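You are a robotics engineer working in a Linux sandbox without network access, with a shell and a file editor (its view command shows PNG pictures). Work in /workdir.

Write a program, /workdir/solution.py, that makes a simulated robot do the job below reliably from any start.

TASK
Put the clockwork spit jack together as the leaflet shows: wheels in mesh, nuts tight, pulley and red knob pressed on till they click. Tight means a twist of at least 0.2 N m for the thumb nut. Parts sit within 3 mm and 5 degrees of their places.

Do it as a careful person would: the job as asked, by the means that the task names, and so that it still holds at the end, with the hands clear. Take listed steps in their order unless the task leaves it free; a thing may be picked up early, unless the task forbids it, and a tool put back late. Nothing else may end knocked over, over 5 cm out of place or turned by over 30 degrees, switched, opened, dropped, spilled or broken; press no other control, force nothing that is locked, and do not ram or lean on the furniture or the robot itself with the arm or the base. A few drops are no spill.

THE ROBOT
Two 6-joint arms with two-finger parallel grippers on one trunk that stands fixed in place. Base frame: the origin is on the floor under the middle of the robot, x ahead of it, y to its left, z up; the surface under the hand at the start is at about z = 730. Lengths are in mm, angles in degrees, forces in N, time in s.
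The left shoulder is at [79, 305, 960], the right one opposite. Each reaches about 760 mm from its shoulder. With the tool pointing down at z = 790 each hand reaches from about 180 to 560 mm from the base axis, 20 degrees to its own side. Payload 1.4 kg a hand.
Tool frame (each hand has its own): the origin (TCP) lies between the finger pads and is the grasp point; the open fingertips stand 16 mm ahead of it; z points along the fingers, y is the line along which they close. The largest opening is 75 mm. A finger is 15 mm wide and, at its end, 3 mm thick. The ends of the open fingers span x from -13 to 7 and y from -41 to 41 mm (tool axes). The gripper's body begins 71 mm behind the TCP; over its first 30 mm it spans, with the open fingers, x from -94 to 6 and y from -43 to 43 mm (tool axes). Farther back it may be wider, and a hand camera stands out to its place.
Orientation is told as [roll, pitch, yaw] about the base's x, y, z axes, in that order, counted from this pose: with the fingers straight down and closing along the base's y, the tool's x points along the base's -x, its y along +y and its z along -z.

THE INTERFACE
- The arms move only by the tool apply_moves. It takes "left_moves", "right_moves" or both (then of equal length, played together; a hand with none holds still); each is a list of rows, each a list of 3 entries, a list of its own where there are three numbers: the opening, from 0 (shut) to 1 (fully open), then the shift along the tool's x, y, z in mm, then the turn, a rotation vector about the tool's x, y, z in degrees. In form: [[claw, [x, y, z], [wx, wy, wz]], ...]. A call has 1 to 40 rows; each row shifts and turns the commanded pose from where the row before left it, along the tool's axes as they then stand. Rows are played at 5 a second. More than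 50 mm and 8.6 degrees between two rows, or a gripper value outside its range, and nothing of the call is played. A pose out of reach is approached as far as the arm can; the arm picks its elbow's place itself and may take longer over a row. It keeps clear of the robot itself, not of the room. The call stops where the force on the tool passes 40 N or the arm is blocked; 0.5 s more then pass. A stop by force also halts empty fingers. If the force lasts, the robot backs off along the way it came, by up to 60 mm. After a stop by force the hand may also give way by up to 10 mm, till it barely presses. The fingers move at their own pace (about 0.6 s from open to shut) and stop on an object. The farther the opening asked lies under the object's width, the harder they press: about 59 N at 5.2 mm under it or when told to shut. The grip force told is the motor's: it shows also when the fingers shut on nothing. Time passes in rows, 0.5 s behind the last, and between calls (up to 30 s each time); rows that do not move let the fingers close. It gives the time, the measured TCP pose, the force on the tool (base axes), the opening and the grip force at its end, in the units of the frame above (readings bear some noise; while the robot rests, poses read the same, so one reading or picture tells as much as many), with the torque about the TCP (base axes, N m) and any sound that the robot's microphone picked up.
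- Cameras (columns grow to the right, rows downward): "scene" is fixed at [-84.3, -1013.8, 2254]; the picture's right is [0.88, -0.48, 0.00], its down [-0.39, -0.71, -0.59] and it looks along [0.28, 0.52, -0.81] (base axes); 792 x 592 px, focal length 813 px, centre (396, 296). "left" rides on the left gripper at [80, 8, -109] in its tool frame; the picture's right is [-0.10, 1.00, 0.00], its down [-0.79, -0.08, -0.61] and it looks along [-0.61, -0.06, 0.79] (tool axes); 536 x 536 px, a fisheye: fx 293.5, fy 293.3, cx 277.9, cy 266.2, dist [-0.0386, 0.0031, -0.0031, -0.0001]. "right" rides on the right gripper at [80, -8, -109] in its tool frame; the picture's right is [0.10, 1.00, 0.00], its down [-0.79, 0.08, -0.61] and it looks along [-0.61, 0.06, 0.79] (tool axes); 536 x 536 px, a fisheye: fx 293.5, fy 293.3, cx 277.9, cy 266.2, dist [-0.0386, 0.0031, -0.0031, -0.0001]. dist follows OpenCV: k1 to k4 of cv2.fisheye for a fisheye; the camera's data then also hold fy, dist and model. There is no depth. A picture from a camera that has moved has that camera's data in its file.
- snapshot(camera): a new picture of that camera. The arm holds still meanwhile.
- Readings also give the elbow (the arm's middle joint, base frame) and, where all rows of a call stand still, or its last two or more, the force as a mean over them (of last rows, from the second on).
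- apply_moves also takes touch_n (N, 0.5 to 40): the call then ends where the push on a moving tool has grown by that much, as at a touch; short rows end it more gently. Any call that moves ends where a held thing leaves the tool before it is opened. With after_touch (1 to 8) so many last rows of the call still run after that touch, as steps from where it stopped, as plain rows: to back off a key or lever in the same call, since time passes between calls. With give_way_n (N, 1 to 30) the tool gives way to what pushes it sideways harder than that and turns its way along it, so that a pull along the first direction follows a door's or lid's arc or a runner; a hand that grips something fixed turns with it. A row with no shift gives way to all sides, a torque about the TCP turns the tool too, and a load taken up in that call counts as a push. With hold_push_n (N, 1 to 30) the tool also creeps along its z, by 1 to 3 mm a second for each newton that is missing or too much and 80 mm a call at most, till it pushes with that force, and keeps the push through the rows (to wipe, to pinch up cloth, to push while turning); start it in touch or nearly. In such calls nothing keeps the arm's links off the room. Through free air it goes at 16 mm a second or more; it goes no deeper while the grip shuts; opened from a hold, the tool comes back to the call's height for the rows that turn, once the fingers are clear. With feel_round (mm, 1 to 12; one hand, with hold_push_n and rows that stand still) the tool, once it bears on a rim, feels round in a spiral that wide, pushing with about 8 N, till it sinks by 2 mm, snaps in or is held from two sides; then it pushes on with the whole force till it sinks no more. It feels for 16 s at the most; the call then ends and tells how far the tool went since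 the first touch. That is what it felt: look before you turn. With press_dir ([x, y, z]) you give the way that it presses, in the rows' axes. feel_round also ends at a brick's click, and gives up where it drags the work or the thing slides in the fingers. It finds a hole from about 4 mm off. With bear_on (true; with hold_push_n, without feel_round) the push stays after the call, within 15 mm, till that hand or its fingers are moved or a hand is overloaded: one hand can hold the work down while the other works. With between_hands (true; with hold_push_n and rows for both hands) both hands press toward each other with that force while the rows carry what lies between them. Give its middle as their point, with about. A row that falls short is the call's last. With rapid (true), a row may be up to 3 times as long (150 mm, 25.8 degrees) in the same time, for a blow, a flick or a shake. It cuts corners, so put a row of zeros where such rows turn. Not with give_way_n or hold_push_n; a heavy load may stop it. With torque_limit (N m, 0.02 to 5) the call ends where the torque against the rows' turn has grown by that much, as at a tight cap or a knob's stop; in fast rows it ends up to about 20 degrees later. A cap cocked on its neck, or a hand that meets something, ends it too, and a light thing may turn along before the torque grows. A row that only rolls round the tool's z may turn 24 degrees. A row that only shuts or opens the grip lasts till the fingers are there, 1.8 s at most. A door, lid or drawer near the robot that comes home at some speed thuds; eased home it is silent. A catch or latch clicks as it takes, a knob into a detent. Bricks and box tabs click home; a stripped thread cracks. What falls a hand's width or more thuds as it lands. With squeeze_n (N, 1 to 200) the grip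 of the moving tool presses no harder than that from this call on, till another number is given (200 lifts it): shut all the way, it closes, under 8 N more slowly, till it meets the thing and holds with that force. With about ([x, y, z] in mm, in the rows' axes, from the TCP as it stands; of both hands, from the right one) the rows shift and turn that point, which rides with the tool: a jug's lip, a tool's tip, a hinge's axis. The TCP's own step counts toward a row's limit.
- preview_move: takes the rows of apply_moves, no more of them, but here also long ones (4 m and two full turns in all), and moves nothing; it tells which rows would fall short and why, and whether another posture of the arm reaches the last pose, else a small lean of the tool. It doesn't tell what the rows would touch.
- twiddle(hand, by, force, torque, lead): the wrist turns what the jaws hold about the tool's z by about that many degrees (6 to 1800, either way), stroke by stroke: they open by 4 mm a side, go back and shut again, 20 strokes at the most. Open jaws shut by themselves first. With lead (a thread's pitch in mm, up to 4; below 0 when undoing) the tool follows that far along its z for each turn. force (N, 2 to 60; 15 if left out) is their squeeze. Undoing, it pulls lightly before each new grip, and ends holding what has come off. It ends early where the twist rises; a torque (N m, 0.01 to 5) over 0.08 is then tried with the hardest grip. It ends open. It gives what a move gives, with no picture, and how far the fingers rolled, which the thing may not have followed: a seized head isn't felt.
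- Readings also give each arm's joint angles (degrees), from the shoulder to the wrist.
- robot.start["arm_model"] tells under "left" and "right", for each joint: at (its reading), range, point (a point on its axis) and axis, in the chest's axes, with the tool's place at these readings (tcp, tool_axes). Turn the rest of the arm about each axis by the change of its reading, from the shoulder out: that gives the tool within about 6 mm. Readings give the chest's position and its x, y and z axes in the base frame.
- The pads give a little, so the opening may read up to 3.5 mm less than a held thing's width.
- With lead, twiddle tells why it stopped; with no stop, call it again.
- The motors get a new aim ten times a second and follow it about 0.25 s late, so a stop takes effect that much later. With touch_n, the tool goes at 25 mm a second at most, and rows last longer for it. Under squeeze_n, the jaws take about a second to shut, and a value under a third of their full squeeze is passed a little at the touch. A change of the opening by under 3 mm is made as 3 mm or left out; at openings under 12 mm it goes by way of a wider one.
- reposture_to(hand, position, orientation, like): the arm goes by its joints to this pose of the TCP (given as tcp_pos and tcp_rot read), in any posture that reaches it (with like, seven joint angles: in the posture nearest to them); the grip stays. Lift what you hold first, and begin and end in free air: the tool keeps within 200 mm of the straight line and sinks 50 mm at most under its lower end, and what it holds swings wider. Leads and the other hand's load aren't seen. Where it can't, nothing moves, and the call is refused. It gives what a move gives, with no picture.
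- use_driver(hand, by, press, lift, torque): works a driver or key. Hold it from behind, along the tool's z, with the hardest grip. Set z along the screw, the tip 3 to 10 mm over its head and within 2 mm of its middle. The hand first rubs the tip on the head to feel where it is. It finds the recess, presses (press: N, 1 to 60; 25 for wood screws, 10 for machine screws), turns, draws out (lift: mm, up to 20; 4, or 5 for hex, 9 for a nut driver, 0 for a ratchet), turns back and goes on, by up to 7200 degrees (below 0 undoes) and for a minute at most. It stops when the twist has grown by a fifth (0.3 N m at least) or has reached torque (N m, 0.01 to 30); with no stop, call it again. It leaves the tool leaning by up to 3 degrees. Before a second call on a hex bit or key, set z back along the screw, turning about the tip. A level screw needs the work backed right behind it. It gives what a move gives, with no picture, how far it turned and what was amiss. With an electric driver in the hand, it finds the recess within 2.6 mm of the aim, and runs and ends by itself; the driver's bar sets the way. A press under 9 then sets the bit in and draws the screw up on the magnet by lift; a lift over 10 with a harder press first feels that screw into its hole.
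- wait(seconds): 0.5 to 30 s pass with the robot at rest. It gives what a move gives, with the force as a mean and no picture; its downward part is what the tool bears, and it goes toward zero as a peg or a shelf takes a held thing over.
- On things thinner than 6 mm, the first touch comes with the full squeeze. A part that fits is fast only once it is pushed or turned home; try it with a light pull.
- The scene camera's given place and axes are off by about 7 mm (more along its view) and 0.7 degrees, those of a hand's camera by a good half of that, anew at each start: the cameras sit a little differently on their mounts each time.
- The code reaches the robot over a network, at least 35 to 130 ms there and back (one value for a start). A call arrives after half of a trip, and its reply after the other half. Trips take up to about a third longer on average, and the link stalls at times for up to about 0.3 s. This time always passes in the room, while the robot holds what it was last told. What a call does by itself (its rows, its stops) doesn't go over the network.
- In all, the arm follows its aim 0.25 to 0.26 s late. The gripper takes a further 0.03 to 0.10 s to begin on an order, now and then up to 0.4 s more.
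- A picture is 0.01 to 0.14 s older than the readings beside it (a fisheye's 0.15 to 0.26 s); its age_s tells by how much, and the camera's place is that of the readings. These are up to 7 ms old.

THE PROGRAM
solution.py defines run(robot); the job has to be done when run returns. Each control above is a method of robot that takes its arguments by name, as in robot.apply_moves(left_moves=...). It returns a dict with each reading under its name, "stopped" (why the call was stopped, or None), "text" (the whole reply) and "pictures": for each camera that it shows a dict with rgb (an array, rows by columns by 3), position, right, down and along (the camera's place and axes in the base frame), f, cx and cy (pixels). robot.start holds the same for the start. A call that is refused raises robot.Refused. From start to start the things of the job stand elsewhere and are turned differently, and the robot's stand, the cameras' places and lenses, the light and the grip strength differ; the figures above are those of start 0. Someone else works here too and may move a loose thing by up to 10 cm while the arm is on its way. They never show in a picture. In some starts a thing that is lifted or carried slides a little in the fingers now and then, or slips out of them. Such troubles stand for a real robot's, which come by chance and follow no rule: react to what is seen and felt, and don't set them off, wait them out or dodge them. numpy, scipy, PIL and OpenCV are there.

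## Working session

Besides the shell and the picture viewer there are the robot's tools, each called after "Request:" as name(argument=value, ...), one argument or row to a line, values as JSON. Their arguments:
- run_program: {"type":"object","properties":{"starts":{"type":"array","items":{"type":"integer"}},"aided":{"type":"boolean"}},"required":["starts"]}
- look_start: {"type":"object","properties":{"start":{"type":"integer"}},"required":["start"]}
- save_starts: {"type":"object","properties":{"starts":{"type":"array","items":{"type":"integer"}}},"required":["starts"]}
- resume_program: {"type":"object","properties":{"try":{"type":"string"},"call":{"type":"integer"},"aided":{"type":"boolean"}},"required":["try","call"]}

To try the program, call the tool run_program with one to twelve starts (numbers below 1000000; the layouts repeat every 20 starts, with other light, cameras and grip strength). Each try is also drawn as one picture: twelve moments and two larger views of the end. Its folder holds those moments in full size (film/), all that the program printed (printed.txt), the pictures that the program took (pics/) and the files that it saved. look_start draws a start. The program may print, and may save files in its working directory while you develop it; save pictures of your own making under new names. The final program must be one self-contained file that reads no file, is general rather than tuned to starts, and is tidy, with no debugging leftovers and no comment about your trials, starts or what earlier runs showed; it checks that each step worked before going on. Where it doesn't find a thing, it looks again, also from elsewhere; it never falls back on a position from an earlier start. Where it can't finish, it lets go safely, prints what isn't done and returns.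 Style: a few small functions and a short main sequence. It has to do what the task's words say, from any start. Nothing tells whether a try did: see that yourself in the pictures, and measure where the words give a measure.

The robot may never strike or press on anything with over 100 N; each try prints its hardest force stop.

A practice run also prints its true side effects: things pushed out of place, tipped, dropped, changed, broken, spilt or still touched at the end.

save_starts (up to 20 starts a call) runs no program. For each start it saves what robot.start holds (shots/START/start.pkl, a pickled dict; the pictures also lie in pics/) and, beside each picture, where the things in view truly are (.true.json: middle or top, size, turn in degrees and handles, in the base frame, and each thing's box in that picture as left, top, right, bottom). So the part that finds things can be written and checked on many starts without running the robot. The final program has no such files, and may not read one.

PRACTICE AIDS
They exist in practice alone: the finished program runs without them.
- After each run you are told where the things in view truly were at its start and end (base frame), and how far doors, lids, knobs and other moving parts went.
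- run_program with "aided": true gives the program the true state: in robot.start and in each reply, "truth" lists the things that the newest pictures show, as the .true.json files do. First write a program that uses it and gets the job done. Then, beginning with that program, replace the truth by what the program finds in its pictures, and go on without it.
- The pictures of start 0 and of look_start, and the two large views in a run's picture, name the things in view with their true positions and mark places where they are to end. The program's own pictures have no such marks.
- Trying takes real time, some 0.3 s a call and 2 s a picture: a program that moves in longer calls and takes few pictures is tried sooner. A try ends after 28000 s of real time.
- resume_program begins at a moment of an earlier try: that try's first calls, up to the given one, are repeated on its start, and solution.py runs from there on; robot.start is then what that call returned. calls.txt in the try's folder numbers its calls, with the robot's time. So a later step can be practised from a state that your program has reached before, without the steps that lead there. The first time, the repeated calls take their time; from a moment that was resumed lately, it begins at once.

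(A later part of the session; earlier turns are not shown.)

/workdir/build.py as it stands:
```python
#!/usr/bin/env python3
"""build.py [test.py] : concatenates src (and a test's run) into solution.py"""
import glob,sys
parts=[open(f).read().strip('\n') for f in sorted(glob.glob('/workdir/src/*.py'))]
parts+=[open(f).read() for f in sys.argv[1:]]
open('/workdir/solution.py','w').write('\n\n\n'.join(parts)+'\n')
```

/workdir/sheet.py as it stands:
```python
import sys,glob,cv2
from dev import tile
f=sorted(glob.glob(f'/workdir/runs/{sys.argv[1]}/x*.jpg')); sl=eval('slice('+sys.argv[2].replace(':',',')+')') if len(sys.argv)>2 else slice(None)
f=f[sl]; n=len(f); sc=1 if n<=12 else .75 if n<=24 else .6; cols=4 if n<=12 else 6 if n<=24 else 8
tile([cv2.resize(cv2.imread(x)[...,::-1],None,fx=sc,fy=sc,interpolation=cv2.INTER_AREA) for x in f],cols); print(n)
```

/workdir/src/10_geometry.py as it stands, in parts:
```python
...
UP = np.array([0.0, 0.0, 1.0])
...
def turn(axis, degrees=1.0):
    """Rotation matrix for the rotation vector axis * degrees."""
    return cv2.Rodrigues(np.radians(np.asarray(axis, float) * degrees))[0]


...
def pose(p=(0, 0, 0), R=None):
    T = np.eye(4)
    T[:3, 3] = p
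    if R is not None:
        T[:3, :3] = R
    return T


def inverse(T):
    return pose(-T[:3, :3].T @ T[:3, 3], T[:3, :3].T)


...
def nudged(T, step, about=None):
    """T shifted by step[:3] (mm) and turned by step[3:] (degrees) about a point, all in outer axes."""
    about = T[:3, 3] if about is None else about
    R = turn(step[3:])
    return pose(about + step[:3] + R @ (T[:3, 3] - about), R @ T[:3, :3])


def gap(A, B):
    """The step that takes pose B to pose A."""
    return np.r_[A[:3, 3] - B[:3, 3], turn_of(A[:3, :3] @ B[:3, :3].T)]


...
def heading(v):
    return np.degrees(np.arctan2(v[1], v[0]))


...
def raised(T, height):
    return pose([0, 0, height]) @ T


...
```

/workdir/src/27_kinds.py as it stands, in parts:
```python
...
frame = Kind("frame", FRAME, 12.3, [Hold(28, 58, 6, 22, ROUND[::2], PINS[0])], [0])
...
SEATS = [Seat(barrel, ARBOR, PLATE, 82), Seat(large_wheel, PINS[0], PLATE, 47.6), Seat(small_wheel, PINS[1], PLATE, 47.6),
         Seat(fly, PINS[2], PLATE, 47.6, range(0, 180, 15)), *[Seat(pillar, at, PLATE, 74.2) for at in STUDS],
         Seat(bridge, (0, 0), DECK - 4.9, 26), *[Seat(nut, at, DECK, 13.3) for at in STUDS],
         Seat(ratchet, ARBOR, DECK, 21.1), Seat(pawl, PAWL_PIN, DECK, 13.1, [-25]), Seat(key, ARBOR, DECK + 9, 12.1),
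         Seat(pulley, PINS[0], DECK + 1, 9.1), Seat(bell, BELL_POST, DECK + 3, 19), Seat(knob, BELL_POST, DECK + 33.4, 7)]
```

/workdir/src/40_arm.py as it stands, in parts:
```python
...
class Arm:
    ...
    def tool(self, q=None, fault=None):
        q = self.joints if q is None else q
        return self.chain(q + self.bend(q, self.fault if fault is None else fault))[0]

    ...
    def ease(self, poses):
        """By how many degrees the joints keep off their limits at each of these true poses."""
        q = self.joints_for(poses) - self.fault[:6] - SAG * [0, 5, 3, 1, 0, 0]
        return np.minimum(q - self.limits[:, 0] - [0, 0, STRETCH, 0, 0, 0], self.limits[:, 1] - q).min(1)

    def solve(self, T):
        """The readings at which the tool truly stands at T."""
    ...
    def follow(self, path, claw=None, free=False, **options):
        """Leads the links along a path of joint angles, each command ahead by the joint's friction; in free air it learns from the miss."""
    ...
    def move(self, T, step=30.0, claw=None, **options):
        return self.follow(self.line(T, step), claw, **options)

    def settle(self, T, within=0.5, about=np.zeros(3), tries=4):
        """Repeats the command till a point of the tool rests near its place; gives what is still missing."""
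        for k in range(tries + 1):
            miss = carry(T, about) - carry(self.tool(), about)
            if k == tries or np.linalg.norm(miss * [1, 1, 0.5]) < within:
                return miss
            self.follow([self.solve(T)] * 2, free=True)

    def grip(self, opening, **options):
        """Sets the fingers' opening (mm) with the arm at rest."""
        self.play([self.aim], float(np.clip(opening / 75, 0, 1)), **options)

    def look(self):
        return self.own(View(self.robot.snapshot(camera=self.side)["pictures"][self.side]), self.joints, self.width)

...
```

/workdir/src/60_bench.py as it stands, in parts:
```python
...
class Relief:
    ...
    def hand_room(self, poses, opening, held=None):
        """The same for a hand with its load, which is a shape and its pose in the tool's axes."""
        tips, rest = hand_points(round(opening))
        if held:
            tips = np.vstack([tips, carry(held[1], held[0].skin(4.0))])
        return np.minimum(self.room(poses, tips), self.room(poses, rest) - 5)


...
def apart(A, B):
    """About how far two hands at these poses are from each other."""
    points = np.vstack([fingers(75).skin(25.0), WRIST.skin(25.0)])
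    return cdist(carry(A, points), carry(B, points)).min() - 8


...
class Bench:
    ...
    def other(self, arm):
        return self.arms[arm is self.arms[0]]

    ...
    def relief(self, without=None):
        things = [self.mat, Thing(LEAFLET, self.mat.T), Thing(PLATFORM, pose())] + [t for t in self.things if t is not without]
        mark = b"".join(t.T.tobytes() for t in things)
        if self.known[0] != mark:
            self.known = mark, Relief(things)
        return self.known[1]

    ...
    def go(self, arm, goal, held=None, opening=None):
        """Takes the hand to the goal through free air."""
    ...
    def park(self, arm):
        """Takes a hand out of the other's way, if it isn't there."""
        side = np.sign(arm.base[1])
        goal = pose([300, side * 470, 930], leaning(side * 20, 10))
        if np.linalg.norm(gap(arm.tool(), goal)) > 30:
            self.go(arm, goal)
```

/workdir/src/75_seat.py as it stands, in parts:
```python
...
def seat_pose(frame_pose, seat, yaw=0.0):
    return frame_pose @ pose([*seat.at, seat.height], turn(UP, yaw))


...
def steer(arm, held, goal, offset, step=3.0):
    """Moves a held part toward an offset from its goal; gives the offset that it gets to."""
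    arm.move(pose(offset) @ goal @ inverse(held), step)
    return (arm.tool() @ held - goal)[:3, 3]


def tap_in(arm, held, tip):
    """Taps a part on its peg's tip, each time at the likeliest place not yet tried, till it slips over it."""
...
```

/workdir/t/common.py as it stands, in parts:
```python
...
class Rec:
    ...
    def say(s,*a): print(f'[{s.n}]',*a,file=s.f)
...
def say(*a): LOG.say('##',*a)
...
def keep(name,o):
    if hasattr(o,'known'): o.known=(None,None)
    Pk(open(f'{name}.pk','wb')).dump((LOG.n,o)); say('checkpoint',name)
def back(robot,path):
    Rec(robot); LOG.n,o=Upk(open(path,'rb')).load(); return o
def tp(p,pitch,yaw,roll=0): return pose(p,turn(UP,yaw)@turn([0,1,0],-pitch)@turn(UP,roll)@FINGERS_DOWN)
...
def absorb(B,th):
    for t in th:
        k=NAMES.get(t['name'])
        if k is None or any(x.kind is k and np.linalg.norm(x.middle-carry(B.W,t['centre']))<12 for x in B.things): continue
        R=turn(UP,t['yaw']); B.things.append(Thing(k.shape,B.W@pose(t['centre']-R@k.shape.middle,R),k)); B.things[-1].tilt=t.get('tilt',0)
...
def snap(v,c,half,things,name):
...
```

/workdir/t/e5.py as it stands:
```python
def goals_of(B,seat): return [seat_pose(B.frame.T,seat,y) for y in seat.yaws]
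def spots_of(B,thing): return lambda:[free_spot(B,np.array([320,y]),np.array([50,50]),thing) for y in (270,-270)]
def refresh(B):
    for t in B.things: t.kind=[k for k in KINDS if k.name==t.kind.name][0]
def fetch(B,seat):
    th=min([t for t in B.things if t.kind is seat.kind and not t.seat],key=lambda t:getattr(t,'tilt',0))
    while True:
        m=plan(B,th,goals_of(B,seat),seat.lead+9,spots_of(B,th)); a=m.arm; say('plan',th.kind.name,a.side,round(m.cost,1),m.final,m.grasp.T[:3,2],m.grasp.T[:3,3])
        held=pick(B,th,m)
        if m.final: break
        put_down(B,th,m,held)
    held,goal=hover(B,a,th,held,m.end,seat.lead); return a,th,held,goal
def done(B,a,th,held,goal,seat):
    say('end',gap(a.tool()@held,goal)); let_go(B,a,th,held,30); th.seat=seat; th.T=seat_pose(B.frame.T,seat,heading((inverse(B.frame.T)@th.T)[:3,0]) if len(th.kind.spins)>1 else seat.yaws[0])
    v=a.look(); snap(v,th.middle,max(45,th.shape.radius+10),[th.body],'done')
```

```bash
cd /workdir && grep -E "##" runs/017_start13/log.txt | grep -v slide | cut -c1-200; tail -5 runs/017_start13/log.txt | cut -c1-200; python3 sheet.py 017_start13
```

```text
[139] ## plan fly left 2.1 True [ 0.2  0.  -1. ] [-1.3  0.  62.4]
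[141] ## pick fly left 0.44 [-0.2  2.8  0.   0.1  0.  -0.4]
[143] ## at [-0.8 -0.4  1.1] [ 0.1 -0.6  0.7 -0.3 -0.2  0.2]
[146] ## in hand 0.5 [ 0.5 -0.7  0.   0.7  0.3 -0.5]
[148] ## jack 0.46 [ 0.4  0.1 -0.3 -0.7 -0.4  0.1]
[148] ## in hand 0.38 [ 0.   0.  -0.   0.1  0.1 -0.3]
[152] ## tap [0. 0.] [ 1.3 -2.4 -1.9] [ 0.  -0.5  4. ]
[156] ## tap [0. 0.] [ 1.2  1.1 -1.9] [ 0.3 -1.3  6.6]
[161] ## tap [-0.5  0. ] [-0.9 -0.3 -9. ] [1.  0.  0.1]
[164] ## end [-1.4 -0.7 -0.4 -0.2  0.  -0.1]
[168] ## checkpoint s3
[168] ## plan pillar left 1.8 True [ 0.2  0.  -1. ] [-1.2  0.  48.9]
[171] ## pick pillar left 0.59 [-1.2  1.1 -0.1  0.1 -0.   0. ]
[174] ## at [-1.3  0.3 -0.8] [ 0.3 -0.8  0.5 -0.2  0.   0.4]
[177] ## in hand 0.64 [-0.8  0.2  0.3 -0.1 -0.2  0. ]
[179] ## jack 0.54 [-1.3  1.6 -1.2  0.1  0.4  0.1]
[179] ## in hand 0.58 [-0.2  0.   0.1 -0.1 -0.2  0. ]
[183] ## tap [0. 0.] [-1.4  1.3 -1.1] [ 1.1 -1.1  7.8]
[187] ## tap [ 0.5 -0.5] [-1.6  0.3 -1.5] [0.  0.1 6.7]
[192] ## tap [ 0.5 -0.5] [ 1.  -0.3 -8.8] [-0.4 -0.1  0.5]
[197] ## end [ 0.6 -0.1  0.7  0.1  0.2 -0.1]
[201] ## checkpoint s4
[201] ## plan pillar left 2.9 True [ 0.2  0.  -1. ] [ 0.1  0.  63.7]
[203] ## pick pillar left 0.58 [-1.5  3.5 -0.1  0.1 -0.  -0.3]
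[206] ## at [-0.6 -0.7 -0.2] [ 0.1 -0.8  0.9 -0.4 -0.1  0.2]
[209] ## in hand 0.62 [ 0.1 -0.2  0.1  0.2 -0.1 -0.1]
[211] ## jack 0.56 [ 0.6 -0.6  1.7 -0.1  0.1 -0.1]
[211] ## in hand 0.52 [ 0.1 -0.2 -0.   0.1 -0.  -0. ]
[216] ## tap [0. 0.] [-2.1  2.8 -2.7] [ 0.7 -0.9  4.5]
[221] ## tap [0. 0.] [  0.1   0.5 -10.3] [ 1.5 -2.  -0.1]
[226] ## end [-0.   0.2 -1.1 -0.   0.  -0.1]
[230] ## checkpoint s5
[230] ## plan pillar left 1.9 True [ 0.2  0.  -1. ] [-1.2  0.  48.9]
[232] ## pick pillar left 0.52 [-1.9  2.2 -0.2  0.1  0.  -0.1]
[234] ## at [-0.8 -0.6  0.2] [ 0.2 -0.5  0.9 -0.6 -0.3  0.3]
[237] ## in hand 0.59 [-0.4  0.   0.2  0.1 -0.2  0. ]
[239] ## jack 0.47 [ 0.2 -1.  -0.2 -0.5 -0.5 -0.1]
[239] ## in hand 0.38 [ 0.2  0.1  0.  -0.   0.1  0. ]
[243] ## tap [0. 0.] [ 0.3  0.  -9.1] [-0.6 -0.8  0.6]
[248] ## end [-0.5 -0.6  0.2 -0.2 -0.2 -0.1]
[252] ## checkpoint s6
[252] ## plan bridge right 2.3 True [-0.1  0.1 -1. ] [45.5 -0.9 23.9]
[254] ## pick bridge right 0.61 [ 2.8 -2.8  1.8 -0.3 -0.2  0.5]
[260] ## at [-1.1  0.6 -0.7] [-0.  -0.4 -0.  -0.2 -0.1 -0.1]
[263] ## in hand 0.57 [ 0.2  0.2 -0.2  0.4  0.2 -0.3]
[268] ## jack 0.56 [-0.9  2.9  1.7  0.2  0.3  0.3]
[268] ## in hand 0.55 [-0.2  0.1  0.5 -0.1  0.5  0.2]
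[273] ## tap [0. 0.] [-0.9 -0.9 -8.4] [ 1.4  1.4 -3.9]
[277] ## end [-8.6  1.5  1.3  1.   3.  14.7]
[281] ## checkpoint s7
[277] ## end [-8.6  1.5  1.3  1.   3.  14.7]
[278] apply r 1  [294.4, -36.9, 824.3] F [-0.2, -0.6, 0.2] M [-0.05, -0.11, -0.03] w 9.4 57.8 
[279] apply r 1  [295.7, -35.9, 824.0] F [-1.1, -0.7, 0.3] M [-0.04, 0.04, -0.01] w 17.3 0.0 
[280] apply r 6  [300.5, -33.2, 855.8] F [-0.8, 0.4, -0.5] M [-0.01, -0.02, -0.03] w 17.3 0.1 
[281] ## checkpoint s7
20
```

View /workdir/v/m.png

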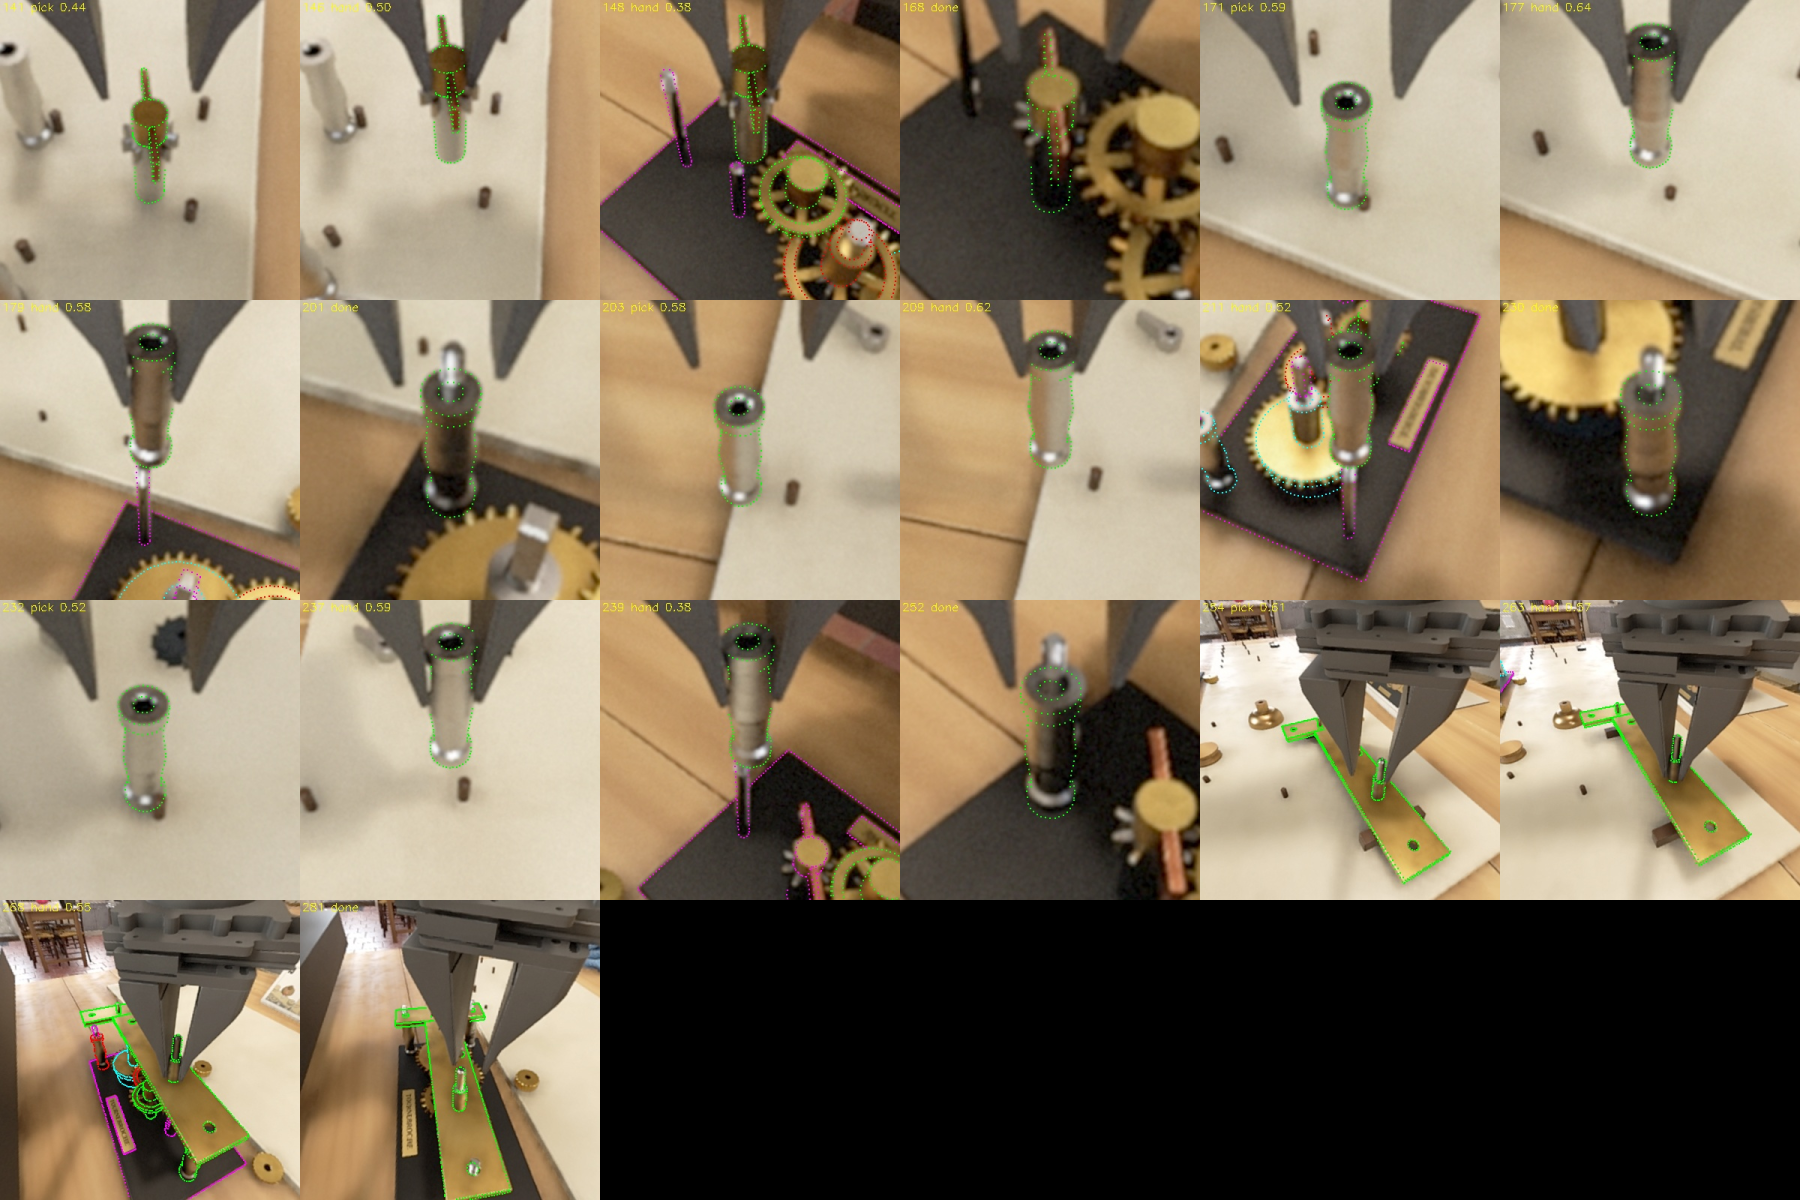

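```bash
cd /workdir && grep -E "^\[27[3-7]\]" runs/017_start13/log.txt | cut -c1-200; cat > t/e6.py <<'E'
def run(robot):
    B=back(robot,'/workdir/runs/017_start13/s7.pk'); L,R=B.arms; refresh(B)
    seat=SEATS[8]
    a,th,held,goal=fetch(B,seat); tip=raised(goal,seat.lead); keep('hov',(B,a,th,held,goal))
    for wish in [(0,0),(3,0),(0,3),(-3,0),(0,-3),(1,1),(-1,-1),(0,0)]:
        steer(a,held,tip,[*wish,4]); a.settle(pose([*wish,3])@tip@inverse(held),1.0,held[:3,3],2)
        at=steer(a,held,tip,[*wish,-5],2); say('tap',wish,at,a.force); at=steer(a,held,tip,[*wish,-8],2); say('tap2',wish,at,a.force)
    snap(a.look(),tip[:3,3],40,[],'on')
    for ang in range(-15,-121,-15):
        T=pose([0,0,-7])@tip@pose(R=turn(UP,ang))@inverse(held)
        try: a.move(T,10)
        except Stuck: say('reach'); break
        say('turn',ang,gap(a.tool()@held,tip@pose(R=turn(UP,ang))),a.force,a.reply[a.side+'_torque'])
    snap(a.look(),tip[:3,3],40,[],'turned')
    a.move(raised(a.tool(),6),2); say('pull',gap(a.tool()@held,tip),a.force)
    snap(a.look(),tip[:3,3],40,[],'pulled')
E
python3 build.py t/common.py t/e5.py t/e6.py
```

```text
[273] apply r 2  [290.2, -39.4, 841.1] F [1.4, 1.4, -3.9] M [-0.23, 0.04, -0.01] w 9.4 57.8 
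[273] ## tap [0. 0.] [-0.9 -0.9 -8.4] [ 1.4  1.4 -3.9]
[274] apply r 8  [291.7, -37.9, 827.2] F [-2.1, -1.2, 5.8] M [-0.01, -0.07, 0.01] w 9.4 57.4 
[274] ## slide 0 -4.0 [0.8 1.1 4.5] [-2.1 -1.2  5.8]
[275] apply r 14  [293.3, -37.9, 827.9] F [-3.5, -2.3, 3.2] M [-0.16, -0.14, -0.11] w 9.5 57.8 
[275] ## slide 8 -4.0 [-4.2  1.5  5.2] [-3.5 -2.3  3.2]
[276] apply r 26  [289.3, -36.0, 826.5] F [3.4, -1.1, 0.1] M [0.12, 0.16, 0.07] w 9.4 57.8 
[276] ## slide -8 -4.0 [5.9 1.  3.9] [ 3.4 -1.1  0.1]
[277] apply r 40  [295.5, -37.1, 824.0] F [-5.1, -0.9, -0.2] M [-0.08, -0.07, -0.16] w 9.4 57.8 
[277] ## slide 16 -4.0 [-8.6  1.5  1.3] [-5.1 -0.9 -0.2]
[277] ## end [-8.6  1.5  1.3  1.   3.  14.7]
```

Request:
resume_program(
  try="017_start13",
  call=281,
  aided=true,
)

```text
start 13: the program ran to its end; ended at 659 s after 63 calls; force stops 0; side effects: spit jack nut2 is still touched; picture: runs/018_start13/film.png
truly, at the start (base frame, mm): jack frame middle [506.0, -23.0, 790.0], turned -90.0 degrees; spring barrel middle [489.0, 155.0, 769.0], turned -90.0 degrees; large wheel middle [469.0, 247.0, 777.0], turned -90.0 degrees; small wheel middle [584.0, 221.0, 769.0], turned 133.0 degrees; fan fly middle [416.0, 355.0, 769.0], turned 105.0 degrees; steel pillar middle [401.0, 202.0, 770.0], turned 177.0 degrees; steel pillar middle [460.0, 414.0, 770.0], turned 67.0 degrees; steel pillar middle [474.0, 335.0, 770.0], turned -135.0 degrees; brass bridge middle [534.0, -349.0, 776.0], turned -90.0 degrees; ratchet middle [557.0, 315.0, 746.0], turned -61.0 degrees; steel pawl middle [555.0, 374.0, 746.0], turned 53.0 degrees; winding key middle [426.0, -473.0, 751.0], turned -156.0 degrees; bronze bell middle [466.0, -193.0, 757.0], turned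 -90.0 degrees; thumb nut middle [359.0, -430.0, 740.0], turned -80.0 degrees; thumb nut middle [358.0, -108.0, 740.0], turned 75.0 degrees; thumb nut middle [383.0, 22.0, 749.0], turned -4.0 degrees
truly, at the end (base frame, mm): jack frame middle [293.0, 18.0, 778.0], turned -94.0 degrees; spring barrel middle [297.0, 71.0, 771.0], turned -63.0 degrees; large wheel middle [303.0, 30.0, 779.0], turned -116.0 degrees; small wheel middle [285.0, 0.0, 770.0], turned 27.0 degrees; fan fly middle [294.0, -29.0, 771.0], turned 43.0 degrees; steel pillar middle [339.0, 103.0, 771.0], turned -177.0 degrees; steel pillar middle [260.0, 109.0, 771.0], turned -15.0 degrees; steel pillar middle [286.0, -72.0, 771.0], turned 87.0 degrees; brass bridge middle [293.0, 17.0, 822.0], turned -94.0 degrees; ratchet middle [557.0, 315.0, 746.0], turned -61.0 degrees; steel pawl middle [555.0, 374.0, 746.0], turned 53.0 degrees; winding key middle [426.0, -473.0, 751.0], turned -156.0 degrees; bronze bell middle [466.0, -193.0, 757.0], turned -90.0 degrees; thumb nut middle [359.0, -430.0, 740.0], turned -80.0 degrees; thumb nut middle [358.0, -108.0, 740.0], turned 75.0 degrees; thumb nut middle [340.0, 102.0, 817.0], turned -111.0 degrees
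```

```bash
cd /workdir && grep -E "##|click|crack|sound" runs/018_start13/log.txt | grep -v slide | cut -c1-200; python3 sheet.py 018_start13
```

```text
[281] ## plan thumb nut left 2.2 True [ 0.2  0.  -1. ] [-1.3  0.  19.9]
[284] ## pick thumb nut left 0.47 [-1.4 -1.7 -0.1  0.1 -0.   0.6]
[287] ## at [ 0.1 -0.4 -1. ] [ 0.1 -1.   1.  -0.4 -0.2  0.1]
[290] ## in hand 0.6 [-0.2 -0.1  0.2  0.   1.1  0. ]
[292] ## jack 0.55 [ 0.2 -1.5 -0.5 -0.  -0.1 -0.2]
[292] ## in hand 0.58 [-0.1 -0.   0.1  0.   0.3  0. ]
[292] ## checkpoint hov
[296] ## tap (0, 0) [ 0.9 -0.9 -4.3] [ 0.7 -0.4  1.5]
[297] ## tap2 (0, 0) [ 1.5 -1.1 -8. ] [ 0.4 -1.1  2.9]
[301] ## tap (3, 0) [ 4.5 -0.9 -3. ] [-0.4 -0.3  2.8]
[302] ## tap2 (3, 0) [ 4.4 -1.  -3.2] [0.  0.1 4.4]
[306] ## tap (0, 3) [ 1.3  2.7 -2.7] [-1.7  0.   3.8]
[307] ## tap2 (0, 3) [ 1.4  2.6 -3.3] [0.4 0.5 8.1]
[311] ## tap (-3, 0) [-1.5 -0.4 -2.8] [0.5 1.  4.8]
[312] ## tap2 (-3, 0) [-1.6 -0.9 -3. ] [ 0.7 -0.1  5.8]
[316] ## tap (0, -3) [ 1.3 -2.9 -3.1] [ 0.5 -0.1  1.6]
[317] ## tap2 (0, -3) [ 0.5 -2.2 -8.1] [-1.3  1.7  0.4]
[321] ## tap (1, 1) [ 0.8 -0.7 -4.1] [ 0.6 -0.6  1.3]
[322] ## tap2 (1, 1) [ 1.6 -0.4 -8.1] [-0.1 -1.9  2.6]
[326] ## tap (-1, -1) [-1.6 -1.  -2.8] [-0.4 -0.2  4.2]
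[327] ## tap2 (-1, -1) [-1.5 -1.1 -3.2] [-0.6  0.4  6.7]
[331] ## tap (0, 0) [ 1.5 -0.5 -5.4] [ 0.2 -1.   0.8]
[332] ## tap2 (0, 0) [ 1.7 -0.7 -7.7] [ 1.2 -0.8  4. ]
[334] ## turn -15 [ 1.2 -1.  -7.5 -0.2 -0.3  0.1] [ 3.2 -1.7 -3. ] [0.01, 0.01, 0.04]
[335] ## turn -30 [ 1.1 -1.1 -7.3 -0.3 -0.3 -0.1] [-1.7  1.  -5.2] [0.05, -0.13, 0.02]
[336] ## turn -45 [ 0.7 -1.2 -7.7 -0.  -0.2  0.2] [-0.5  0.8  0.1] [-0.06, 0.16, 0.0]
[337] ## turn -60 [ 0.7 -1.  -7.8  0.1 -0.   0.1] [-0.5  0.1  1.2] [0.07, -0.16, 0.02]
[338] ## turn -75 [ 0.4 -0.4 -7.6  0.1  0.  -0.2] [-1.5  1.1 -3.2] [0.02, -0.26, 0.02]
[339] ## turn -90 [ 0.1  0.3 -7.8  0.2  0.1 -0.2] [-2.7  0.5 -1.8] [0.05, -0.19, 0.04]
[340] ## turn -105 [-0.   0.5 -7.9  0.3  0.2  0. ] [-2.   1.6 -1.4] [-0.09, -0.15, 0.01]
[341] ## turn -120 [-0.7  0.7 -8.   0.4  0.1  0.7] [-1.4  0.3 -1.3] [-0.02, 0.09, 0.03]
[343] ## pull [  -1.1    1.1   -7.3    0.4    0.5 -119.3] [-1.  -0.8 -9.2]
6
```

View /workdir/v/m.png

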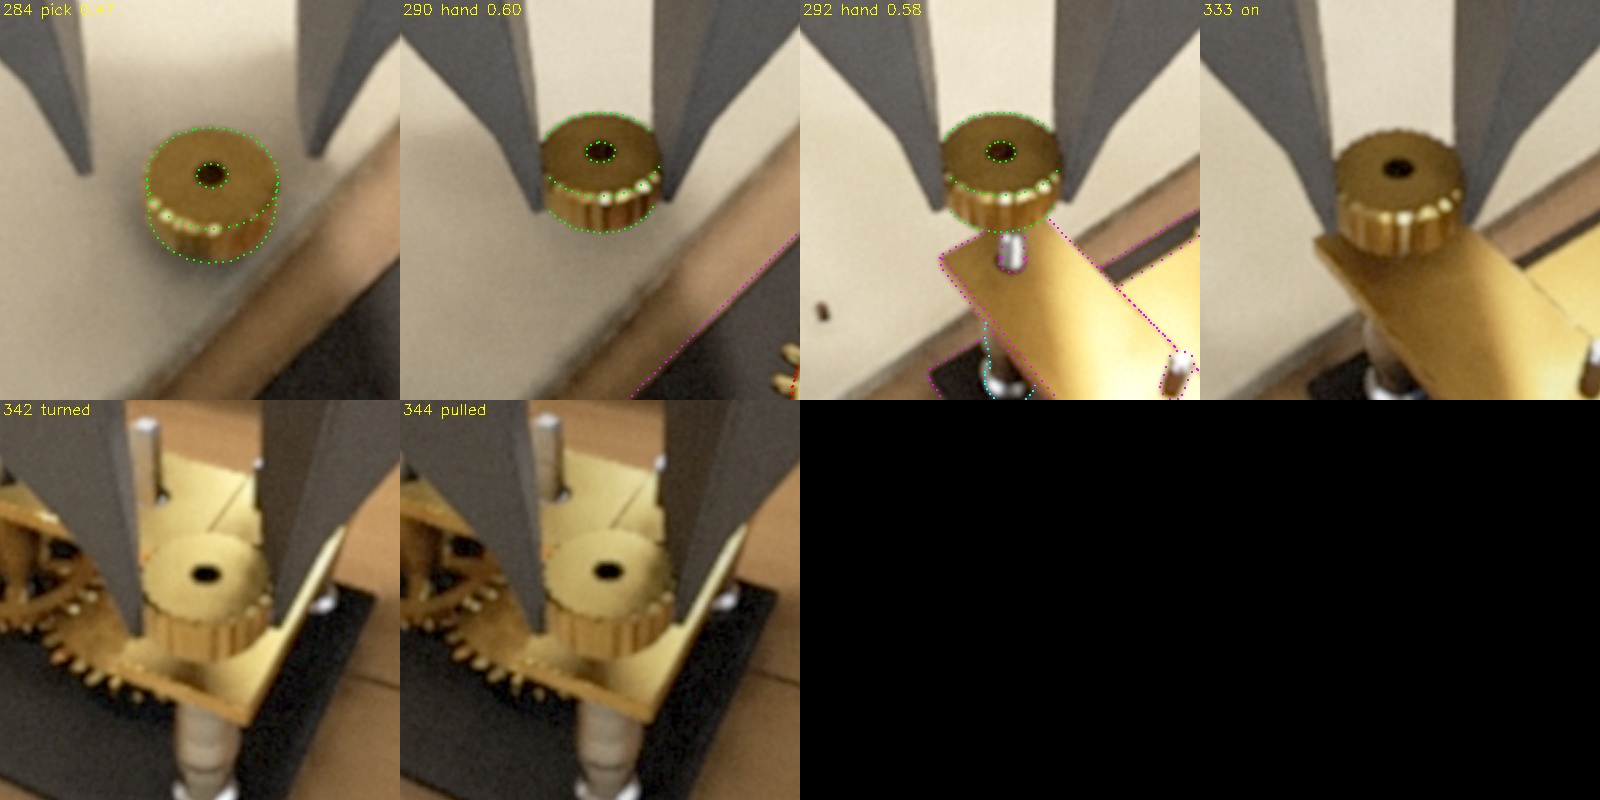

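```bash
cd /workdir && cat >> src/75_seat.py <<'E'


def sweep(bench, arm, thing, grip):
    """The longest run of free tool poses that go clockwise round a part, 10 degrees apart."""
    poses = np.array([thing.T @ pose(R=turn(UP, -angle)) @ grip for angle in range(0, 720, 10)])
    free = (arm.ease(poses) > 5) & (bench.relief(without=thing).hand_room(poses, 36) > 1.5)
    ends = np.flatnonzero(np.diff(np.r_[0, free, 0])).reshape(-1, 2)
    first, last = ends[np.diff(ends).argmax()]
    return poses[first:min(last, first + 24)]
E
cat > t/e6.py <<'E'
def run(robot):
    B,a,th,held,goal=back(robot,'/workdir/runs/018_start13/hov.pk'); refresh(B); th.kind=nut
    seat=SEATS[8]; tip=raised(goal,10.5); say(a.limits.T)
    at=tap_in(a,held,tip)
    a.follow([a.solve(pose([*at[:2],-7])@tip@pose(R=turn(UP,-g))@inverse(held)) for g in range(8,97,8)]); say('turned',a.force)
    a.move(raised(a.tool(),4),2); say('pull',gap(a.tool()@held,tip),a.force)
    a.load=np.zeros(3),np.zeros(3); a.follow([a.joints]); th.T=pose([*(a.tool()@held)[:2,3],goal[2,3]+1.5],goal[:3,:3]); B.things.append(th)
    P=sweep(B,a,th,inverse(held)); say('sweep',len(P)); Q=[a.solve(T) for T in P]
    for k in range(14):
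        a.grip(35); now=np.argmin([np.abs(q-a.joints).sum() for q in Q]); a.follow(Q[now::-1]+Q[:1],free=True)
        a.grip(0,squeeze_n=12); say('shut',gap(a.tool(),P[0]),a.force,a.width)
        st=a.follow(Q[1:],torque_limit=0.15); say('stroke',k,st,gap(a.tool(),P[-1]),a.force,a.reply[a.side+'_torque'],[t['centre'] for t in LOG.truth if 'nut' in t['name']])
        v=a.look(); say([(t['centre'],t['yaw']) for t in LOG.truth if 'nut' in t['name'] and t['centre'][2]>790])
        if st or a.reply[a.side+'_torque'][2]>.12: break
    keep('down',(B,a,th,held,goal,P,Q))
E
python3 build.py t/common.py t/e5.py t/e6.py
```

```text
(no output)
```

Request:
resume_program(
  try="018_start13",
  call=292,
  aided=true,
)

```text
start 13: the program ran to its end; ended at 862 s after 81 calls; force stops 0; side effects: spit jack nut2 is still touched; picture: runs/019_start13/film.png
truly, at the start (base frame, mm): jack frame middle [506.0, -23.0, 790.0], turned -90.0 degrees; spring barrel middle [489.0, 155.0, 769.0], turned -90.0 degrees; large wheel middle [469.0, 247.0, 777.0], turned -90.0 degrees; small wheel middle [584.0, 221.0, 769.0], turned 133.0 degrees; fan fly middle [416.0, 355.0, 769.0], turned 105.0 degrees; steel pillar middle [401.0, 202.0, 770.0], turned 177.0 degrees; steel pillar middle [460.0, 414.0, 770.0], turned 67.0 degrees; steel pillar middle [474.0, 335.0, 770.0], turned -135.0 degrees; brass bridge middle [534.0, -349.0, 776.0], turned -90.0 degrees; ratchet middle [557.0, 315.0, 746.0], turned -61.0 degrees; steel pawl middle [555.0, 374.0, 746.0], turned 53.0 degrees; winding key middle [426.0, -473.0, 751.0], turned -156.0 degrees; bronze bell middle [466.0, -193.0, 757.0], turned -90.0 degrees; thumb nut middle [359.0, -430.0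, 740.0], turned -80.0 degrees; thumb nut middle [358.0, -108.0, 740.0], turned 75.0 degrees; thumb nut middle [383.0, 22.0, 749.0], turned -4.0 degrees
truly, at the end (base frame, mm): jack frame middle [293.0, 18.0, 778.0], turned -94.0 degrees; spring barrel middle [297.0, 71.0, 771.0], turned -63.0 degrees; large wheel middle [302.0, 30.0, 779.0], turned -116.0 degrees; small wheel middle [285.0, 0.0, 770.0], turned 27.0 degrees; steel pillar middle [339.0, 103.0, 771.0], turned -177.0 degrees; steel pillar middle [259.0, 109.0, 771.0], turned -15.0 degrees; brass bridge middle [293.0, 17.0, 821.0], turned -94.0 degrees; ratchet middle [557.0, 315.0, 746.0], turned -61.0 degrees; steel pawl middle [555.0, 374.0, 746.0], turned 53.0 degrees; winding key middle [426.0, -473.0, 751.0], turned -156.0 degrees; bronze bell middle [466.0, -193.0, 757.0], turned -90.0 degrees; thumb nut middle [359.0, -430.0, 740.0], turned -80.0 degrees; thumb nut middle [358.0, -108.0, 740.0], turned 75.0 degrees; thumb nut middle [339.0, 102.0, 811.0], turned -6.0 degrees; boxwood pulley middle [393.0, -251.0, 748.0], turned 127.0 degrees; bell knob middle [358.0, -479.0, 738.0], turned 128.0 degrees
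```

```bash
cd /workdir && grep -E "##|click|crack|sound|stopped" runs/019_start13/log.txt | grep -v slide | sed 's/\[\[[0-9].*//' | cut -c1-230
```

```text
[292] ## [[-148.  -88.    2.  -88.    2. -118.]
[296] ## tap [0. 0.] [-2.1  0.9 -0.6] [-1.1  0.9  6.8]
[301] ## tap [0.5 0. ] [ 1.4 -1.  -5.3] [-1.8  1.1  3.6]
[302] ## turned [-2.3  2.7  2.3]
[303] ## pull [ -0.5  -0.6  -4.9   0.3   0.3 -96.3] [ 1.2  0.4 -5.3]
[304] ## sweep 23
[308] ## shut [ 0.2  0.2 -2.6  0.1  0.   0.3] [-0.5  0.7  1.1] 24.8
[310] ## stroke 0 None [ 0.6  1.7 -2.5  0.6 -0.  -0.2] [-2.6  1.9 -0.2] [-0.12, -0.08, 0.06] 
[311] ## [([339.0, 102.0, 817.0], 51.0)]
[315] ## shut [ 0.4  0.5 -1.9  0.   0.2  0.2] [0.4 0.9 0.8] 25.4
[317] ## stroke 1 None [ 1.   1.7 -1.6  0.5 -0.3 -0.1] [-3.2  2.1  0. ] [-0.08, 0.0, 0.03] 
[318] ## [([339.0, 102.0, 816.0], -159.0)]
[322] ## shut [ 0.7  0.6 -0.5 -0.1  0.   0.2] [-0.7  0.8 -0.7] 25.2
[324] ## stroke 2 None [-0.2  0.8 -0.6  0.3 -0.  -0.2] [ 0.6  1.1 -1.3] [-0.08, -0.07, 0.01] 
[325] ## [([339.0, 102.0, 815.0], -16.0)]
[329] ## shut [ 0.8  1.1 -0.6 -0.   0.1  0.4] [-1.2  0.5  0.3] 25.4
[331] ## stroke 3 None [-0.2  1.  -0.5  0.8 -0.2 -0.2] [-1.4  1.7 -0.2] [-0.05, -0.08, 0.06] 
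[332] ## [([339.0, 102.0, 815.0], 124.0)]
[336] ## shut [-0.3 -1.2  0.7 -0.1 -0.   0.4] [0.1 1.  1. ] 24.8
[338] ## stroke 4 None [ 1.2  2.2  1.   0.8 -0.6  0. ] [-1.8  1.3  0.3] [-0.08, -0.01, 0.06] 
[339] ## [([339.0, 102.0, 814.0], -98.0)]
[343] ## shut [-0.4 -0.7  1.2  0.  -0.   0.1] [-1.1  2.   0.2] 25.6
[345] ## stroke 5 None [ 1.4  2.4  1.5  0.7 -0.6  0.1] [-1.5  0.1 -0.8] [-0.05, -0.05, 0.03] 
[346] ## [([339.0, 102.0, 814.0], 51.0)]
[350] ## shut [ 0.2 -0.7  1.1 -0.1 -0.1  0. ] [0.4 1.8 0.8] 25.4
[352] ## stroke 6 None [ 1.3  1.4  1.5  0.6 -0.7 -0.3] [0.2 0.6 0.3] [-0.03, -0.05, 0.06] 
[353] ## [([339.0, 102.0, 813.0], -161.0)]
[357] ## shut [-0.1 -0.6  0.9 -0.2 -0.3  0.3] [0.7 1.4 0.3] 25.4
[359] ## stroke 7 None [ 0.9  1.5  0.7  0.8 -0.5 -0.3] [0.3 0.2 0. ] [0.0, -0.03, 0.06] 
[360] ## [([339.0, 102.0, 812.0], -16.0)]
[364] ## shut [ 0.1 -0.6  1.1 -0.1 -0.   0.2] [-1.2  0.4  0.4] 25.4
[366] ## stroke 8 None [ 0.5  1.3  0.9  0.8 -0.6 -0.1] [-0.5  1.5  0.6] [0.02, 0.0, 0.04] 
[367] ## [([339.0, 102.0, 812.0], 125.0)]
[371] ## shut [-0.3 -1.   0.9  0.   0.1  0.1] [-0.3  0.9  0.3] 25.0
[372] apply l 40 {'torque_limit': 0.15} [332.8, 98.2, 828.2] F [-0.8, -0.6, -0.7] M [0.02, -0.06, 0.02] w 24.8 13.8 stopped in row 27 (left hand): the torque grew by the amount asked; the commanded pose is now the measured one
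[372] ## stroke 9 stopped in row 27 (left hand): the torque grew by the amount asked; the commanded pose is now the measured one [-4.7  3.4  1.1  0.3 -0.6 90.8] [-0.8 -0.6 -0.7] [0.02, -0.06, 0.02] 
[373] ## [([339.0, 102.0, 811.0], -6.0)]
[373] ## checkpoint down
```

```bash
cd /workdir
cat > t/e6.py <<'E'
def run(robot):
    B,a,th,held,goal,P,Q=back(robot,'/workdir/runs/019_start13/down.pk'); refresh(B)
    a.grip(0,squeeze_n=60); T0=a.tool(); c=th.T[:3,3]
    for ang in list(range(2,12,2))+list(range(12,60,4)):
        a.follow([a.solve(nudged(T0,np.r_[0,0,0,0,0,-ang],c))]*2); M=np.array(a.reply['left_torque'])+np.cross(a.tool()[:3,3]-c,a.force)/1000
        say(ang,gap(a.tool(),T0),a.force,np.round(M[2],2),'lag',np.round((a.aim-a.q)[5],1),a.reply['text'].count('crack'))
        if ang in (12,24,36,56): a.look(); say([(t['name'],t['centre'],t['yaw']) for t in LOG.truth if ('nut' in t['name'] and t['centre'][2]>790) or 'frame' in t['name']])
    say([t for t in LOG.truth if 'nut' in t['name'] and t['centre'][2]>790])
E
python3 build.py t/common.py t/e5.py t/e6.py
```

```text
(no output)
```

Request:
resume_program(
  try="019_start13",
  call=373,
  aided=true,
)

```text
start 13: the program ran to its end; ended at 880 s after 22 calls; force stops 0; side effects: spit jack nut2 is still touched; picture: runs/020_start13/film.png
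truly, at the start (base frame, mm): jack frame middle [506.0, -23.0, 790.0], turned -90.0 degrees; spring barrel middle [489.0, 155.0, 769.0], turned -90.0 degrees; large wheel middle [469.0, 247.0, 777.0], turned -90.0 degrees; small wheel middle [584.0, 221.0, 769.0], turned 133.0 degrees; fan fly middle [416.0, 355.0, 769.0], turned 105.0 degrees; steel pillar middle [401.0, 202.0, 770.0], turned 177.0 degrees; steel pillar middle [460.0, 414.0, 770.0], turned 67.0 degrees; steel pillar middle [474.0, 335.0, 770.0], turned -135.0 degrees; brass bridge middle [534.0, -349.0, 776.0], turned -90.0 degrees; ratchet middle [557.0, 315.0, 746.0], turned -61.0 degrees; steel pawl middle [555.0, 374.0, 746.0], turned 53.0 degrees; winding key middle [426.0, -473.0, 751.0], turned -156.0 degrees; bronze bell middle [466.0, -193.0, 757.0], turned -90.0 degrees; thumb nut middle [359.0, -430.0, 740.0], turned -80.0 degrees; thumb nut middle [358.0, -108.0, 740.0], turned 75.0 degrees; thumb nut middle [383.0, 22.0, 749.0], turned -4.0 degrees
truly, at the end (base frame, mm): jack frame middle [293.0, 18.0, 778.0], turned -94.0 degrees; spring barrel middle [297.0, 71.0, 771.0], turned -63.0 degrees; large wheel middle [302.0, 30.0, 779.0], turned -116.0 degrees; small wheel middle [285.0, 0.0, 770.0], turned 27.0 degrees; fan fly middle [294.0, -30.0, 771.0], turned 43.0 degrees; steel pillar middle [339.0, 103.0, 771.0], turned -177.0 degrees; steel pillar middle [260.0, 109.0, 771.0], turned -15.0 degrees; steel pillar middle [285.0, -72.0, 771.0], turned 87.0 degrees; brass bridge middle [292.0, 17.0, 821.0], turned -94.0 degrees; ratchet middle [557.0, 315.0, 746.0], turned -61.0 degrees; steel pawl middle [555.0, 374.0, 746.0], turned 53.0 degrees; winding key middle [426.0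, -473.0, 751.0], turned -156.0 degrees; bronze bell middle [466.0, -193.0, 757.0], turned -90.0 degrees; thumb nut middle [359.0, -430.0, 740.0], turned -80.0 degrees; thumb nut middle [358.0, -108.0, 740.0], turned 75.0 degrees; thumb nut middle [339.0, 102.0, 811.0], turned -36.0 degrees
```

```bash
cd /workdir && grep -E "##|click|crack|sound|stopped" runs/020_start13/log.txt | cut -c1-330
```

```text
[375] ## 2 [-0.4 -0.8  0.  -0.  -0.  -0.6] [-0.8  2.   1.1] 0.17 lag -1.2 0
[376] ## 4 [-0.3 -0.9 -0.1 -0.1  0.  -2.2] [-1.6  1.3  1.5] 0.16 lag -1.6 0
[377] ## 6 [-0.1 -0.8  0.1 -0.1  0.  -3.9] [-1.   2.1  1.7] 0.19 lag -1.9 0
[378] ## 8 [ 0.2 -0.5  0.1 -0.1  0.  -5.6] [-0.8  1.2  2.1] 0.19 lag -2.1 0
[379] ## 10 [ 0.1 -0.4 -0.  -0.2  0.1 -7.8] [-0.7 -0.3  2.2] 0.23 lag -1.9 0
[380] ## 12 [ 0.3 -0.2 -0.1 -0.2  0.1 -9.3] [-1.3 -0.1  3.7] 0.24 lag -2.4 0
[381] ## [('jack frame', [293.0, 18.0, 778.0], -94.0), ('thumb nut', [339.0, 102.0, 811.0], -15.0)]
[382] ## 16 [  0.5  -0.2  -0.   -0.2   0.1 -13.2] [-0.5  1.1  2.1] 0.31 lag -2.6 0
[383] ## 20 [  0.7  -0.2  -0.1  -0.2   0.1 -16.9] [-0.1  1.2  1. ] 0.38 lag -2.8 0
[384] ## 24 [  0.9  -0.1   0.   -0.2   0.  -20.4] [ 0.   1.5 -0.3] 0.45 lag -3.4 0
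[385] ## [('jack frame', [293.0, 18.0, 778.0], -94.0), ('thumb nut', [339.0, 102.0, 811.0], -26.0)]
[386] ## 28 [  1.5   0.   -0.1  -0.2  -0.1 -24. ] [-0.8  1.2  1.1] 0.47 lag -3.7 0
[387] ## 32 [  2.    0.1   0.3  -0.3  -0.  -27.8] [-0.9  0.6 -0.5] 0.54 lag -3.9 0
[388] ## 36 [  2.2   0.1   0.2  -0.1  -0.1 -31.6] [0.2 2.  0.5] 0.54 lag -4.1 0
[389] ## [('jack frame', [293.0, 18.0, 778.0], -94.0), ('thumb nut', [339.0, 102.0, 811.0], -35.0)]
[390] ## 40 [  2.7  -0.6  -0.1  -0.4  -0.1 -36.5] [-4.2  2.1  0.7] 0.42 lag -3.3 0
[391] ## 44 [  3.1  -1.2   0.1  -0.5  -0.2 -40.9] [-2.3  0.   0.3] 0.38 lag -2.9 0
[392] ## 48 [  3.3  -2.    0.   -0.8  -0.1 -45.5] [-0.5 -0.3  1.6] 0.28 lag -2.4 0
[393] ## 52 [  3.8  -1.6   0.   -0.6  -0.2 -49.8] [-1.8  0.8  0.2] 0.18 lag -2.0 0
[394] ## 56 [  3.9  -2.1   0.   -0.8  -0.2 -54. ] [-1.5  0.4  0.6] 0.2 lag -1.8 0
[395] ## [('jack frame', [293.0, 18.0, 778.0], -94.0), ('thumb nut', [339.0, 102.0, 811.0], -36.0)]
[395] ## [{'name': 'thumb nut', 'centre': [339.0, 102.0, 811.0], 'size': [26.0, 26.0, 15.0], 'yaw': -36.0, 'tilt': 0, 'foot_top_z': [804.0, 819.0]}]
```

```bash
cd /workdir
cat > t/e6.py <<'E'
def run(robot):
    B,a,th,held,goal,P,Q=back(robot,'/workdir/runs/019_start13/down.pk'); refresh(B); th.seat=SEATS[8]; th.T=seat_pose(B.frame.T,th.seat)
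    a.grip(35,squeeze_n=60); a.move(raised(a.tool(),40)); say([t.kind.name for t in B.things])
    B.park(a); b=B.other(a); B.go(b,tp([380,-330,900],10,0),opening=75); b.look(); absorb(B,[t for t in LOG.truth if t['name'] in('boxwood pulley','bell knob')]); B.park(b); say([(t.kind.name,t.middle) for t in B.things if t.kind in (pulley,knob)])
    keep('n1',B)
    seat=SEATS[11]
    a,th,held,goal=fetch(B,seat); tip=raised(goal,seat.lead); keep('hov',(B,a,th,held,goal))
    def tru(): a.look(); say([(t['centre'],t['yaw'],t['tilt']) for t in LOG.truth if t['name'] in ('ratchet','jack frame')], heading((a.tool()@held)[:3,0]),heading(B.frame.T[:3,0]))
    for tw in (0,20,45):
      for wish in [(0,0),(1.5,0),(0,1.5),(-1.5,0),(0,-1.5)]:
        T=tip@pose(R=turn(UP,tw))
        steer(a,held,T,[*wish,4]); a.settle(pose([*wish,3])@T@inverse(held),1.0,held[:3,3],2)
        at=steer(a,held,T,[*wish,-7],2); say('tap',tw,wish,at,a.force)
      tru()
E
python3 build.py t/common.py t/e5.py t/e6.py
```

```text
(no output)
```

Request:
resume_program(
  try="019_start13",
  call=373,
  aided=true,
)

```text
start 13: the program ran to its end; ended at 982 s after 76 calls; force stops 0; side effects: spit jack ratchet is still touched; picture: runs/021_start13/film.png
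truly, at the start (base frame, mm): jack frame middle [506.0, -23.0, 790.0], turned -90.0 degrees; spring barrel middle [489.0, 155.0, 769.0], turned -90.0 degrees; large wheel middle [469.0, 247.0, 777.0], turned -90.0 degrees; small wheel middle [584.0, 221.0, 769.0], turned 133.0 degrees; fan fly middle [416.0, 355.0, 769.0], turned 105.0 degrees; steel pillar middle [401.0, 202.0, 770.0], turned 177.0 degrees; steel pillar middle [460.0, 414.0, 770.0], turned 67.0 degrees; steel pillar middle [474.0, 335.0, 770.0], turned -135.0 degrees; brass bridge middle [534.0, -349.0, 776.0], turned -90.0 degrees; ratchet middle [557.0, 315.0, 746.0], turned -61.0 degrees; steel pawl middle [555.0, 374.0, 746.0], turned 53.0 degrees; winding key middle [426.0, -473.0, 751.0], turned -156.0 degrees; bronze bell middle [466.0, -193.0, 757.0], turned -90.0 degrees; thumb nut middle [359.0, -430.0, 740.0], turned -80.0 degrees; thumb nut middle [358.0, -108.0, 740.0], turned 75.0 degrees; thumb nut middle [383.0, 22.0, 749.0], turned -4.0 degrees
truly, at the end (base frame, mm): jack frame middle [293.0, 18.0, 778.0], turned -94.0 degrees; spring barrel middle [297.0, 71.0, 771.0], turned -63.0 degrees; large wheel middle [302.0, 30.0, 779.0], turned -116.0 degrees; small wheel middle [285.0, 0.0, 770.0], turned 27.0 degrees; fan fly middle [294.0, -30.0, 771.0], turned 43.0 degrees; steel pillar middle [339.0, 103.0, 771.0], turned -177.0 degrees; steel pillar middle [260.0, 109.0, 771.0], turned -15.0 degrees; steel pillar middle [286.0, -72.0, 771.0], turned 87.0 degrees; brass bridge middle [293.0, 17.0, 821.0], turned -94.0 degrees; ratchet middle [297.0, 68.0, 830.0], turned -49.0 degrees; steel pawl middle [555.0, 374.0, 746.0], turned 53.0 degrees; winding key middle [426.0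, -473.0, 751.0], turned -156.0 degrees; bronze bell middle [466.0, -193.0, 757.0], turned -90.0 degrees; thumb nut middle [359.0, -430.0, 740.0], turned -80.0 degrees; thumb nut middle [358.0, -108.0, 740.0], turned 75.0 degrees; thumb nut middle [339.0, 102.0, 811.0], turned -6.0 degrees
```

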